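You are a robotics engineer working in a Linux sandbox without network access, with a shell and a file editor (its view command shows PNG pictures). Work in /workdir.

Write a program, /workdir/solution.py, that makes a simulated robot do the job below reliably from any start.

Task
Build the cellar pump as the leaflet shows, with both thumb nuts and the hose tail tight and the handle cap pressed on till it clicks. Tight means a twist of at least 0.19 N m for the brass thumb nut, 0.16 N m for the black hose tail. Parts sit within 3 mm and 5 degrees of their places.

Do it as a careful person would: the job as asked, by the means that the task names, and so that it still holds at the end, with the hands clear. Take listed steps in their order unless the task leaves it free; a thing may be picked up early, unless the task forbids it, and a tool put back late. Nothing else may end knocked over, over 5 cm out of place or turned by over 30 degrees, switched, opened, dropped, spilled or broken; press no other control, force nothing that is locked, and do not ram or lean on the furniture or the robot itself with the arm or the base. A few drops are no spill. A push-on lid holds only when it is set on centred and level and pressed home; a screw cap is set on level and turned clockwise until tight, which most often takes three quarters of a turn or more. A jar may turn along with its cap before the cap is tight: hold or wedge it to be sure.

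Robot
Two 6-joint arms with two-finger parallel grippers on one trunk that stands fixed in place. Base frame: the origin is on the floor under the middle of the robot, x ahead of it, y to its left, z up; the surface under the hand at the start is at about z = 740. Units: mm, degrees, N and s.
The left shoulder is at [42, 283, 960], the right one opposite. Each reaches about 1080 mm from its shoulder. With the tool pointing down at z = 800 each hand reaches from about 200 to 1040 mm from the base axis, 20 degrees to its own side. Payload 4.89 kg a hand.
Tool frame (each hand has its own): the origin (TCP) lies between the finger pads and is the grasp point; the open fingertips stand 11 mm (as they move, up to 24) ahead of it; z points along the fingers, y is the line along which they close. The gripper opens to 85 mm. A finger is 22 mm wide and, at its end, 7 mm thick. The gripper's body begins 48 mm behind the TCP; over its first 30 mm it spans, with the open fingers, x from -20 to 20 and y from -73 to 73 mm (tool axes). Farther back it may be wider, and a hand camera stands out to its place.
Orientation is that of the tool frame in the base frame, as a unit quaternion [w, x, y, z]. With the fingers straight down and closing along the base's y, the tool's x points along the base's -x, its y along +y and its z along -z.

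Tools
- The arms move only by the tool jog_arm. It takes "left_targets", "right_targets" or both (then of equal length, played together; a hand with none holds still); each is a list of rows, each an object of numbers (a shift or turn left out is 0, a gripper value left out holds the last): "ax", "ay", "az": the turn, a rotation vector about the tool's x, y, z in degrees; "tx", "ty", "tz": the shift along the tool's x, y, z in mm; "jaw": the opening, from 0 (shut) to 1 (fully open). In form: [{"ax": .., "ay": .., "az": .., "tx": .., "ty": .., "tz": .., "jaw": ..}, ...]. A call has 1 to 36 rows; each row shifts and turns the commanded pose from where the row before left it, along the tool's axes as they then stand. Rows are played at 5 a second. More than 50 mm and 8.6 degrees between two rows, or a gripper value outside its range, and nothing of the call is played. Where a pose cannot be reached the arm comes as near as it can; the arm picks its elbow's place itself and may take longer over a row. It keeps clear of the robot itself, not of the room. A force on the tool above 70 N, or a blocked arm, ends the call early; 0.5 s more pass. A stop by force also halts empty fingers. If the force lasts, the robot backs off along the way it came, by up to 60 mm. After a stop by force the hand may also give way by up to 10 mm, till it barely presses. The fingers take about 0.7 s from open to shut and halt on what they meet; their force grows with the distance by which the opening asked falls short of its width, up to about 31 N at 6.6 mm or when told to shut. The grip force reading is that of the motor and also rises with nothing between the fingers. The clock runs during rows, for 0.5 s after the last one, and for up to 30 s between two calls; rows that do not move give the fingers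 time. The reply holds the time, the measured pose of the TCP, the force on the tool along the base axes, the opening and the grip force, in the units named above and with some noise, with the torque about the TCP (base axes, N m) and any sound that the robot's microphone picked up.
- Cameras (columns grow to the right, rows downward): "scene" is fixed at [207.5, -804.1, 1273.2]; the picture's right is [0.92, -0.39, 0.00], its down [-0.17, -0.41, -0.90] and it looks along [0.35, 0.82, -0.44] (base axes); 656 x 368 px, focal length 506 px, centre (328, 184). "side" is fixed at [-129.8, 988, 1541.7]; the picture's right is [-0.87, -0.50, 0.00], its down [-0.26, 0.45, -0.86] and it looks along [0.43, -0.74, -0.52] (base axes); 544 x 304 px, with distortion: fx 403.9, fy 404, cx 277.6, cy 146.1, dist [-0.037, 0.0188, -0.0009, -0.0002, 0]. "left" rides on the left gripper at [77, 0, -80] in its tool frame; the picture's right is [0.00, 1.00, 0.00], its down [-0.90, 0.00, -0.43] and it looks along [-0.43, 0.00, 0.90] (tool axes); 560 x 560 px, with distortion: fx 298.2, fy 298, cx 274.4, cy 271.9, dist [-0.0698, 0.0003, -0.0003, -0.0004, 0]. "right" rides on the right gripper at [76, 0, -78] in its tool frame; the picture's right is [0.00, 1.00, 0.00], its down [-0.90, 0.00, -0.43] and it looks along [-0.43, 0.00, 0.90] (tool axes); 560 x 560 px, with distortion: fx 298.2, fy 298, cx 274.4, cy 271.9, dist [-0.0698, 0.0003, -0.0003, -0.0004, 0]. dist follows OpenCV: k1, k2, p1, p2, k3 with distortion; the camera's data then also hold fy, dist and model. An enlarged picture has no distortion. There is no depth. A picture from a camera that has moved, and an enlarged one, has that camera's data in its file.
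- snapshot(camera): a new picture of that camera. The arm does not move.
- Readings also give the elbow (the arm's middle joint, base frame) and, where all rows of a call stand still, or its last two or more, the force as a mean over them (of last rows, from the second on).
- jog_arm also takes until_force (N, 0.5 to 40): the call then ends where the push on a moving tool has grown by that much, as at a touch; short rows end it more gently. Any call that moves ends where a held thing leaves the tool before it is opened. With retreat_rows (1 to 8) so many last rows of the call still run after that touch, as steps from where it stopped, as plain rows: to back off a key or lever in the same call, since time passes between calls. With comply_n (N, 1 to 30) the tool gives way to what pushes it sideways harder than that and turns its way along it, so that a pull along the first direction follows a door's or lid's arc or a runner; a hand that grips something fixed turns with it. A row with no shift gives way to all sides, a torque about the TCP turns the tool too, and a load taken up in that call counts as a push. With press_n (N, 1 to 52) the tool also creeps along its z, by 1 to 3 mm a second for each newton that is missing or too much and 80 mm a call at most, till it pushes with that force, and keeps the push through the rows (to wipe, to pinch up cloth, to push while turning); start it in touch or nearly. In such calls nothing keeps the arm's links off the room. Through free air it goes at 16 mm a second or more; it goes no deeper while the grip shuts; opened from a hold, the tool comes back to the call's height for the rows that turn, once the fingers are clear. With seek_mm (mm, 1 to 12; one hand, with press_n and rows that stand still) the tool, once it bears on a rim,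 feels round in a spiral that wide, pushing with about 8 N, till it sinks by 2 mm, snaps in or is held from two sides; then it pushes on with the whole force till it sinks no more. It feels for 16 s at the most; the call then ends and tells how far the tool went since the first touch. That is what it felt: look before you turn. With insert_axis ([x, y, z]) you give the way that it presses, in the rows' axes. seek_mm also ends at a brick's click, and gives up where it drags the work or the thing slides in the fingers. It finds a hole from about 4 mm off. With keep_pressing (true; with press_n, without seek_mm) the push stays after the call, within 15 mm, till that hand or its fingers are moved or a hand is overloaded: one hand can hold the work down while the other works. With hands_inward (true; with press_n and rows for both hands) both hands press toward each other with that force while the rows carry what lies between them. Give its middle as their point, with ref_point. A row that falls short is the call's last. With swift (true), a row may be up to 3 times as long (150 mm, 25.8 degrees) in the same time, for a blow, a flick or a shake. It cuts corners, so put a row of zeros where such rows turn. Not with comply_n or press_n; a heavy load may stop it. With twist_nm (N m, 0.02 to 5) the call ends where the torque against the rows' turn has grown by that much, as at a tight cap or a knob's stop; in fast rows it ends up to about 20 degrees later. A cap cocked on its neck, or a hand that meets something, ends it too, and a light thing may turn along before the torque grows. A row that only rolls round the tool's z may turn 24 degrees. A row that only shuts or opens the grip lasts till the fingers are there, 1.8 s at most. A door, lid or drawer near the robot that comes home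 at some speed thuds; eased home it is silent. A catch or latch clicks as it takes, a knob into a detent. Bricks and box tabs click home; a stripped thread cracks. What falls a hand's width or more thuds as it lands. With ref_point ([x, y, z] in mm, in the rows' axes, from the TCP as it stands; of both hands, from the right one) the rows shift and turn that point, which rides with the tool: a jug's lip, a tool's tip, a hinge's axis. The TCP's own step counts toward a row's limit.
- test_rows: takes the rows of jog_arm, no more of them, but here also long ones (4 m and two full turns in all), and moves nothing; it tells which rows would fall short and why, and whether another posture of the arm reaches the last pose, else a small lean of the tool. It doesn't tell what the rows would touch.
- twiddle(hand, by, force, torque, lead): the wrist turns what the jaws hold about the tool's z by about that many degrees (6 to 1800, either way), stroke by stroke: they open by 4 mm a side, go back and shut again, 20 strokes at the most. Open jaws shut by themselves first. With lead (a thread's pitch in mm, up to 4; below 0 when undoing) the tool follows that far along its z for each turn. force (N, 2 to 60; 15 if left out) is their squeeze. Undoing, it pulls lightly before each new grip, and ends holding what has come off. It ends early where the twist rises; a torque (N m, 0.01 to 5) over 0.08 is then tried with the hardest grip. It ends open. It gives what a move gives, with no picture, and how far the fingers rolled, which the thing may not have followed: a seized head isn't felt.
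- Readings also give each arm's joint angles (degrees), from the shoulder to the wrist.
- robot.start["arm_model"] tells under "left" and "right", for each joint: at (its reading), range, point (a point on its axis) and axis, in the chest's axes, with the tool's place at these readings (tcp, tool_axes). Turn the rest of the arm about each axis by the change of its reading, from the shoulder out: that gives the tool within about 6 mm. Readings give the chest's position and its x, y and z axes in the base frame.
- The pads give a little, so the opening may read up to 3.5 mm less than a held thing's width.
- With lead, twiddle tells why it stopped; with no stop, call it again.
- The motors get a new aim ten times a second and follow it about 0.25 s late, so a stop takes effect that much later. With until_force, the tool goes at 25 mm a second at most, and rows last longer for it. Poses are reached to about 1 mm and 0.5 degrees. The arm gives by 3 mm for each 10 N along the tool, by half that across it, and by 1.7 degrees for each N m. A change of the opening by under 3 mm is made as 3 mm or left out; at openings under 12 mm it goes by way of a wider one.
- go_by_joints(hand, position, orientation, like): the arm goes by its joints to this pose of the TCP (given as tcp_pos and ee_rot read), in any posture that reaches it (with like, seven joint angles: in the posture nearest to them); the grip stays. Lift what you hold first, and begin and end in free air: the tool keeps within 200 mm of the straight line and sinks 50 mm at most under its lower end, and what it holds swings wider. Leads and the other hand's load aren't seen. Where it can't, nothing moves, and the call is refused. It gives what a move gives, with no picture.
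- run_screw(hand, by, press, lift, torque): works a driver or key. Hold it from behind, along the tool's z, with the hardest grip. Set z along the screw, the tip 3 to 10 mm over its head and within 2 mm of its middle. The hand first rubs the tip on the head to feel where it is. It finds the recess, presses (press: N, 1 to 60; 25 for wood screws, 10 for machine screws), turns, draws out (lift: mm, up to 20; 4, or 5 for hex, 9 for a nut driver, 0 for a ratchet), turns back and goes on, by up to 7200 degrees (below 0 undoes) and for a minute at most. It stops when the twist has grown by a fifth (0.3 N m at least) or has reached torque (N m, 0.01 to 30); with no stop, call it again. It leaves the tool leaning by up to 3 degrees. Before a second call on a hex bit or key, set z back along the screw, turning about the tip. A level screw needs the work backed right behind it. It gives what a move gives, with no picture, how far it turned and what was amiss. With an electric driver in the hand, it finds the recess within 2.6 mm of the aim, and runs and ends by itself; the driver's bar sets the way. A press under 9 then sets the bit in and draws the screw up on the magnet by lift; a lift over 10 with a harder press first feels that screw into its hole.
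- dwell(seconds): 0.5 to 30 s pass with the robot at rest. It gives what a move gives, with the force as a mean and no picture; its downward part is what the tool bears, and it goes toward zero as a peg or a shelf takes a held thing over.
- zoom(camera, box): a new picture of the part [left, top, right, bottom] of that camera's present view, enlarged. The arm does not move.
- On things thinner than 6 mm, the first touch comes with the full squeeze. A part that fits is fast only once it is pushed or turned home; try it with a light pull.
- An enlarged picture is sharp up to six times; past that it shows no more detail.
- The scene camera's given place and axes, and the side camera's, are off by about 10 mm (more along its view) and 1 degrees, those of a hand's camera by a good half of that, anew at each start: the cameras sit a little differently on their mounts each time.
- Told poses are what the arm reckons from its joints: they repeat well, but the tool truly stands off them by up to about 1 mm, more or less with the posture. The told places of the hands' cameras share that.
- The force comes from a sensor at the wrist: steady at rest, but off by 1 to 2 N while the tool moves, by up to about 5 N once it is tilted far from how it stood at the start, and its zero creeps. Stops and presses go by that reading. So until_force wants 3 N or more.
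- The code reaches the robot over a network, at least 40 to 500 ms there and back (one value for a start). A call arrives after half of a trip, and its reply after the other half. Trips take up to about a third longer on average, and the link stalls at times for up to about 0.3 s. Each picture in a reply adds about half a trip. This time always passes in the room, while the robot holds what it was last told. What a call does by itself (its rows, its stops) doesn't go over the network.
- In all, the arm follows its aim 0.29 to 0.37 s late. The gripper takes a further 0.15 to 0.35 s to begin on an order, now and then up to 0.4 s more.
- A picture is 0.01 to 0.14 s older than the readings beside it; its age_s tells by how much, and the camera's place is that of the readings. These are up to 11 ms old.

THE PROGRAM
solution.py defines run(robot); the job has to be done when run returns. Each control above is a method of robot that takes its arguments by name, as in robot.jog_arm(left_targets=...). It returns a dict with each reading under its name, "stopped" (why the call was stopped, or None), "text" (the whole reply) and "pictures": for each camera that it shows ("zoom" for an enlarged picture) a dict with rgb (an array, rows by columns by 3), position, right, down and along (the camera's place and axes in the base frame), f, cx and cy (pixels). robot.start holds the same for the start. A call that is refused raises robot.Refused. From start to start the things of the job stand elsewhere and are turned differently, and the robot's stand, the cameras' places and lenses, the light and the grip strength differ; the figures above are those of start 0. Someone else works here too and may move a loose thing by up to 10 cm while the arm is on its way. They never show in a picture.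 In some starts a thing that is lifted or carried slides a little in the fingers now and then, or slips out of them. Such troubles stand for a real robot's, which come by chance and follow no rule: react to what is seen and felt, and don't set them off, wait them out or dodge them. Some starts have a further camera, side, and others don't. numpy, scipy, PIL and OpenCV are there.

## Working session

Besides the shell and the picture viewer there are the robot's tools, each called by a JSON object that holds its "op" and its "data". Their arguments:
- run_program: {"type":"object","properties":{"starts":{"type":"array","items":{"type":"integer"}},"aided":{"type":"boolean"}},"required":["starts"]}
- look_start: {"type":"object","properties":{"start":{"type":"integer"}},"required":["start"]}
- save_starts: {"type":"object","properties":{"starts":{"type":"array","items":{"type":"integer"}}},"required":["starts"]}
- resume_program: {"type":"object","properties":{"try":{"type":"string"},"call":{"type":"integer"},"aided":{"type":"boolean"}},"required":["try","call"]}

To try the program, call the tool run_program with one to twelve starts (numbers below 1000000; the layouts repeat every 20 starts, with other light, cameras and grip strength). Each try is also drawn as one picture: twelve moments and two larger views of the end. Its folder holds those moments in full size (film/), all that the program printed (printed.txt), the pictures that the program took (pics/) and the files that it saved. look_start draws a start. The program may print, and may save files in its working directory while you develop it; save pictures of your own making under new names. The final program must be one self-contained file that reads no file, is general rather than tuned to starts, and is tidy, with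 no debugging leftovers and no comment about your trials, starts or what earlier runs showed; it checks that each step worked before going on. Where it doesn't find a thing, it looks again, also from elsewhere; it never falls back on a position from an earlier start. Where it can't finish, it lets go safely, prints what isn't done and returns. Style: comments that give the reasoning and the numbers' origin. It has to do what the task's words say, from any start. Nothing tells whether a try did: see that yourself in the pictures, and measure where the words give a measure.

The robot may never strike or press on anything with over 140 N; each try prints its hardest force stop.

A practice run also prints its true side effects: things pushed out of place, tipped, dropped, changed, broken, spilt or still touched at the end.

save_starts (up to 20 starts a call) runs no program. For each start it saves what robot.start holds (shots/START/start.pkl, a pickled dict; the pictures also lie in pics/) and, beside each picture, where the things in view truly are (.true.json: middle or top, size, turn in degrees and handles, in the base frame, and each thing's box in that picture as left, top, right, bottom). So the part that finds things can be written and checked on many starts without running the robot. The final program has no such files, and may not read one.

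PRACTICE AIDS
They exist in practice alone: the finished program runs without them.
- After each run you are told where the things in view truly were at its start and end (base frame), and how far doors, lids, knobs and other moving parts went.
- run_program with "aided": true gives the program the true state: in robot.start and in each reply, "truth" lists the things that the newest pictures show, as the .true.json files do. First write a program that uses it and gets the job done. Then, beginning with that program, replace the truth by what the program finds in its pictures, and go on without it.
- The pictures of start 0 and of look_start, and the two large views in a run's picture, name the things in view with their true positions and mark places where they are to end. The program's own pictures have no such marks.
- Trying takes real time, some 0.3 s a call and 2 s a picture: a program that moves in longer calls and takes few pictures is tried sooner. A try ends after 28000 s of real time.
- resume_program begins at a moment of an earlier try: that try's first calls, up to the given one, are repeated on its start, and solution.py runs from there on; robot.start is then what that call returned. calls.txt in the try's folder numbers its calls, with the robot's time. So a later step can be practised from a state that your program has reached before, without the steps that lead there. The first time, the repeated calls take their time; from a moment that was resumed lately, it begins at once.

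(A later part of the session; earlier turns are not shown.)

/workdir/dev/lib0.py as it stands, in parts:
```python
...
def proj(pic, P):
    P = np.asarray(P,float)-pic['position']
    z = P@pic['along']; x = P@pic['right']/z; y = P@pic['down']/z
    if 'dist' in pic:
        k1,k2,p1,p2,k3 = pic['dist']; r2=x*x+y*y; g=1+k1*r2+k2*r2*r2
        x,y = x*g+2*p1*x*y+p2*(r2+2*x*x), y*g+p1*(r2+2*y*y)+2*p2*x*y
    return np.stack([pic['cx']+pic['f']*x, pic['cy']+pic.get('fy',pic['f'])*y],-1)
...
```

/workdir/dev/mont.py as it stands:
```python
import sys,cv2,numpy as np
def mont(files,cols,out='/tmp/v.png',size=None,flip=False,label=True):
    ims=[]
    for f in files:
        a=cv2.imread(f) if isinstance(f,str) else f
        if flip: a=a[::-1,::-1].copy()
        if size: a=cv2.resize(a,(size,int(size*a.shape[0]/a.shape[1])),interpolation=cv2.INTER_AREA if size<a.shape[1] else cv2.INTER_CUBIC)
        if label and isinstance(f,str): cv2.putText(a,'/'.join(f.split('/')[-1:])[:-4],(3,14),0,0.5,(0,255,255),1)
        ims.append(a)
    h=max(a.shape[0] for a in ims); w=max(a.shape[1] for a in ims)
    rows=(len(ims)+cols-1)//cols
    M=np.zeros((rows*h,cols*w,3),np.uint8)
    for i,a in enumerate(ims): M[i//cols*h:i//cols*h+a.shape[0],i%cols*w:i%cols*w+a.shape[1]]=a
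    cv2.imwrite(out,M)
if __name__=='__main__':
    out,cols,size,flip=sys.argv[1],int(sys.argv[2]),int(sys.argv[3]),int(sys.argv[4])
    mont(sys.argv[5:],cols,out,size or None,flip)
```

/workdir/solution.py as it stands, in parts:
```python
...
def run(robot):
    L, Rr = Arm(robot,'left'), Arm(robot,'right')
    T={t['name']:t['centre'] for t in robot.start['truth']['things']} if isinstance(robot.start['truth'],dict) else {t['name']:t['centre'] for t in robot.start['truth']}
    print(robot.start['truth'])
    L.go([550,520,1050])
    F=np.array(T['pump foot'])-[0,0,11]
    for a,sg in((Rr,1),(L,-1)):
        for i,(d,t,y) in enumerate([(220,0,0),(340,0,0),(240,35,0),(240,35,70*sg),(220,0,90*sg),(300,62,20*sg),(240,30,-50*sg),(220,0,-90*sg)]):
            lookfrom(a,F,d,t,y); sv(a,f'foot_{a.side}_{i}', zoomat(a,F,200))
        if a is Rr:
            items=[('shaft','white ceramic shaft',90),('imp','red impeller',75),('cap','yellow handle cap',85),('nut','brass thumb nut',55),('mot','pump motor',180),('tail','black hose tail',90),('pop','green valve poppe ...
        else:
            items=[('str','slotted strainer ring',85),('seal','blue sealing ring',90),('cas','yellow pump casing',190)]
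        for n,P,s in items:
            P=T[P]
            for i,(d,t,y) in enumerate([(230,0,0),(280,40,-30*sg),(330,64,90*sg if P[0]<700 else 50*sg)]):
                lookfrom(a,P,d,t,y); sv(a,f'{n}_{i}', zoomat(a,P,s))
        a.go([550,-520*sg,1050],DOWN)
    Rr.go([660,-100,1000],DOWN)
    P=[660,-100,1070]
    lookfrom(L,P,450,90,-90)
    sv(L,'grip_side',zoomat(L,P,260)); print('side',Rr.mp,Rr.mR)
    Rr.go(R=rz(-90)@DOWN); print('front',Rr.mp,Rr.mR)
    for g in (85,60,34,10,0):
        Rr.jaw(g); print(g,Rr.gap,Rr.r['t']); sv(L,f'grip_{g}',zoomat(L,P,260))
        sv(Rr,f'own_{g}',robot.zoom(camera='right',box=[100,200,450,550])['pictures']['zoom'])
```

{"op": "run_program", "data": {"starts": [4], "aided": true}}

```text
start 4: the program ran to its end; ended at 156 s after 114 calls; force stops 0; side effects: none; picture: runs/005_start4/film.png
truly, at the start (base frame, mm): slotted strainer ring middle [548.0, 177.0, 762.0], turned -96.0 degrees; yellow pump casing middle [754.0, 271.0, 774.0], turned -178.0 degrees; white ceramic shaft middle [595.0, -145.0, 785.0], turned -90.0 degrees; red impeller middle [674.0, -124.0, 773.0], turned 159.0 degrees; blue sealing ring middle [793.0, 155.0, 765.0], turned -90.0 degrees; pump motor middle [830.0, -314.0, 796.0], turned -111.0 degrees; green valve poppet middle [549.0, -205.0, 766.0], turned -156.0 degrees; brass thumb nut middle [831.0, 58.0, 760.0], turned -155.0 degrees; brass thumb nut middle [800.0, -27.0, 760.0], turned -90.0 degrees; black hose tail middle [638.0, -232.0, 769.0], turned -172.0 degrees; yellow handle cap middle [831.0, -141.0, 774.0], turned 95.0 degrees; pump foot middle [660.0, 5.0, 791.0], turned -90.0 degrees; pump work board middle [700.0, 5.0, 759.0], turned -90.0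 degrees; pump leaflet middle [972.0, 5.0, 873.0], turned -90.0 degrees
truly, at the end (base frame, mm): slotted strainer ring middle [548.0, 177.0, 762.0], turned -96.0 degrees; yellow pump casing middle [754.0, 271.0, 774.0], turned -178.0 degrees; white ceramic shaft middle [595.0, -145.0, 785.0], turned -90.0 degrees; red impeller middle [674.0, -124.0, 773.0], turned 159.0 degrees; blue sealing ring middle [793.0, 155.0, 765.0], turned -90.0 degrees; pump motor middle [830.0, -314.0, 796.0], turned -111.0 degrees; green valve poppet middle [549.0, -205.0, 766.0], turned -156.0 degrees; brass thumb nut middle [831.0, 58.0, 760.0], turned -155.0 degrees; brass thumb nut middle [800.0, -27.0, 760.0], turned -90.0 degrees; black hose tail middle [638.0, -232.0, 769.0], turned -172.0 degrees; yellow handle cap middle [831.0, -141.0, 774.0], turned 95.0 degrees; pump foot middle [660.0, 5.0, 791.0], turned -90.0 degrees; pump work board middle [700.0, 5.0, 759.0], turned -90.0 degrees; pump leaflet middle [972.0, 5.0, 873.0], turned -90.0 degrees
 69.3, 108.1, 90.4, 13.1]
short right [611.97203942 -88.18814026 976.59283585] [612.7 -88.7 977.2] [31.0, 21.8, 0.0, 104.2, 148.5, 124.0, 54.2]
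short right [876. -27. 912.] [874.8 -27.8 910.2] [17.2, 75.7, 0.0, 1.4, 77.2, 90.1, 17.1]
short right [737.97203942   8.81185974 963.59283585] [739.9   9.9 965.7] [32.6, 41.7, 0.0, 72.5, 135.1, 124.7, 56.1]
short right [ 906. -314.  948.] [ 906.9 -312.7  945.3] [-1.8, 55.8, 0.0, 35.8, 91.5, 89.9, -2.1]
short right [ 767.97203942 -278.18814026  999.59283585] [ 768.7 -278.9 1001. ] [8.2, 25.8, 0.0, 96.8, 156.1, 113.1, 31.1]
short right [ 705.82635865 -461.98438318  974.77787651] [ 704.3 -462.2  976.1] [-36.6, 22.0, 0.0, 114.6, 144.6, 26.6, -81.3]
short right [ 714. -232.  921.] [ 712.9 -231.9  920.6] [4.7, 29.8, 0.0, 85.3, 115.1, 90.1, 4.5]
short right [ 575.97203942 -196.18814026  972.59283585] [ 575.9 -195.6  973.6] [22.3, 11.8, 0.0, 120.2, 159.2, 120.3, 44.8]
short right [ 550. -520. 1050.] [ 551.4 -520.4 1049.9] [-27.0, 0.4, 0.0, 103.4, 103.7, 90.2, -27.3]
short left [736.   5. 922.] [735.    3.8 918.9] [21.9, 45.3, 0.0, 59.1, 104.4, 90.1, 21.9]
short left [ 736.    5. 1042.] [ 737.     5.6 1042.2] [21.7, 43.2, 0.0, 44.6, 87.7, 89.9, 21.7]
short left [649.51235338  33.81457226 956.29444034] [650.1  34.7 955.9] [12.2, 24.0, 0.0, 101.8, 146.2, 60.9, -52.2]
short left [509.33482827  59.83763785 951.326704  ] [509.7  60.8 952.4] [27.9, 24.2, 0.0, 136.1, 221.9, 96.5, 3.6]
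short left [624. 177. 914.] [624.5 177.5 913. ] [10.6, 22.3, 0.0, 98.1, 120.3, 89.8, 10.3]
short left [485.97203942 141.18814026 965.59283585] [485.6 139.8 965.8] [34.2, 8.0, 0.0, 124.6, 152.9, 125.7, 57.7]
short left [548.         370.17989251 940.77787651] [546.3 370.3 941. ] [-34.2, 17.1, 0.0, 111.4, 79.3, 41.9, -147.0]
short left [869. 155. 917.] [869.3 155.4 914.7] [9.1, 56.0, 0.0, 39.9, 95.5, 90.1, 9.0]
short left [ 550.  520. 1050.] [ 550.6  519.5 1049.3] [-26.8, 0.3, 0.0, 103.5, 103.8, 90.5, -26.6]
short right [ 660. -100. 1000.] [ 659.8 -101.1 1000.7] [16.6, 26.1, 0.0, 78.6, 104.6, 89.8, 16.7]
short left [ 660.  272. 1146.] [ 660.5  271.7 1147.3] [-21.6, 28.2, 0.0, 73.8, 16.1, 21.4, -175.5]
side [ 659.8 -101.1 1000.7] [[-0.999996    0.00200199 -0.00199799]
 [ 0.00199799  0.999996    0.00200199]
 [ 0.00200199  0.00199799 -0.999996  ]]
front [660.1 -99.2 999.7] [[ 0.00282885  0.999996    0.        ]
 [ 0.999996   -0.00282885  0.        ]
 [ 0.          0.         -1.        ]]
85 85.2 149.6
60 60.3 151.1
34 33.9 152.6
10 9.9 154.1
0 0.0 155.6
```

```bash
cd /workdir/runs/005_start4 && python3 - <<'EOF'
import pickle,cv2,numpy as np,sys
sys.path.insert(0,'/workdir/dev')
from lib0 import *
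from mont import mont
ims=[]
# resample each view onto the vertical plane through the gripper's axis, 2 px/mm
for n in ['grip_side','grip_85','grip_34','grip_0']:
    p=pickle.load(open(n+'.pkl','rb'))
    X,Z=np.meshgrid(np.arange(-115,115,0.5),np.arange(190,-40,-0.5))
    P=np.stack([660+X,-100+0*X,1000+Z],-1)
    u=proj(p,P).astype(np.float32)
    a=cv2.remap(p['rgb'][:,:,::-1].copy(),u[...,0],u[...,1],cv2.INTER_LINEAR)
    a=(255*(a/255.)**0.55).astype(np.uint8)
    for x in range(-100,101,20):
        cv2.line(a,(230+2*x,450),(230+2*x,460),(0,0,255)); cv2.putText(a,str(x),(218+2*x,448),0,0.35,(0,0,255))
        for z in range(-20,181,20): cv2.circle(a,(230+2*x,380-2*z),1,(0,0,255))
    for z in range(-20,181,20): cv2.putText(a,str(z),(0,384-2*z),0,0.35,(0,0,255))
    ims.append(a)
for n in ['own_85','own_34']: ims.append((255*(cv2.imread(n+'.png')/255.)**0.55).astype(np.uint8))
mont(ims,3,size=460)
EOF
```

```text
(no output)
```

View /tmp/v.png

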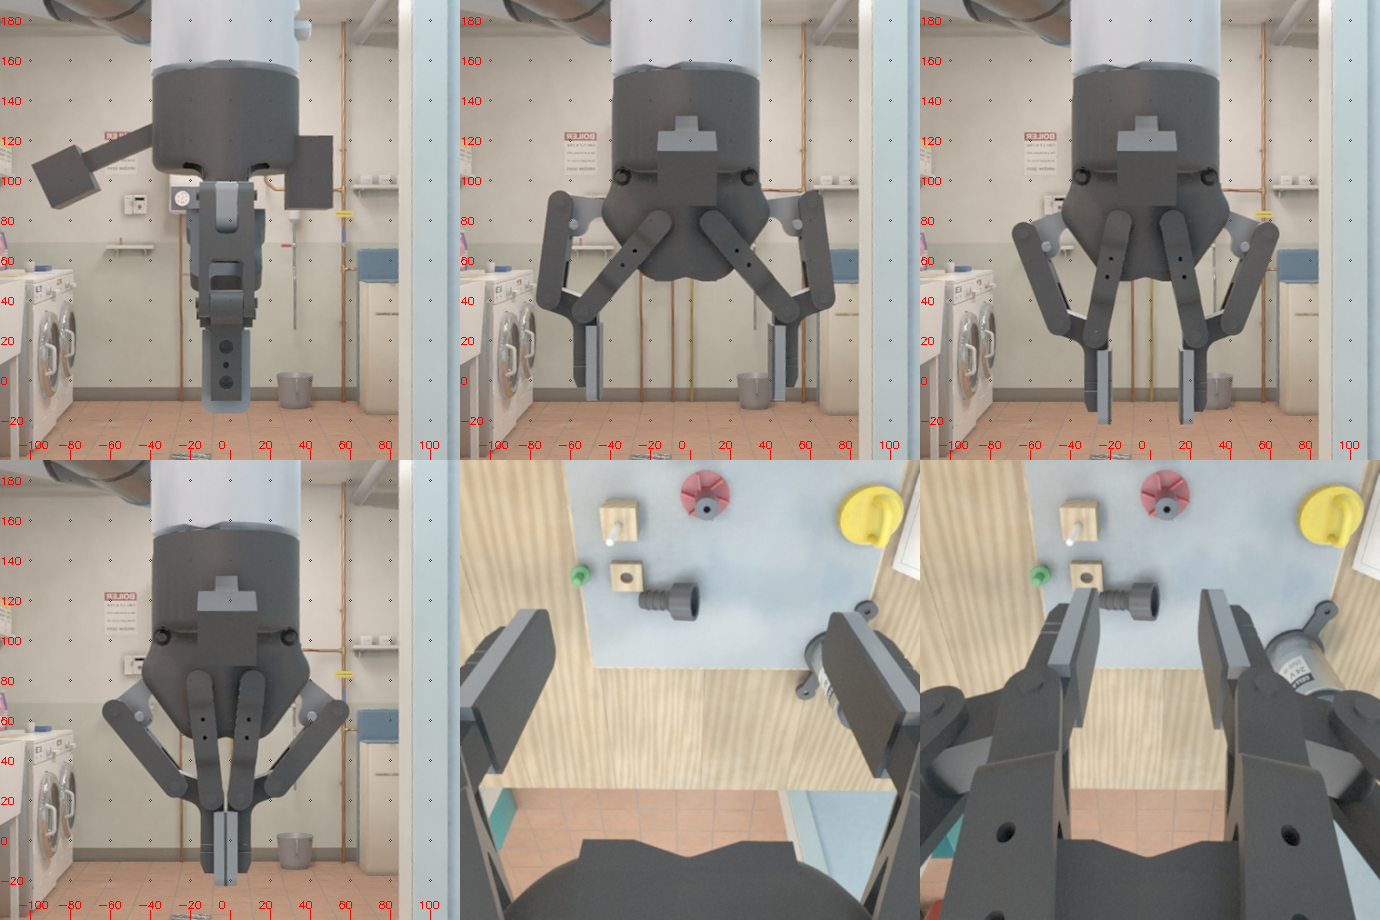

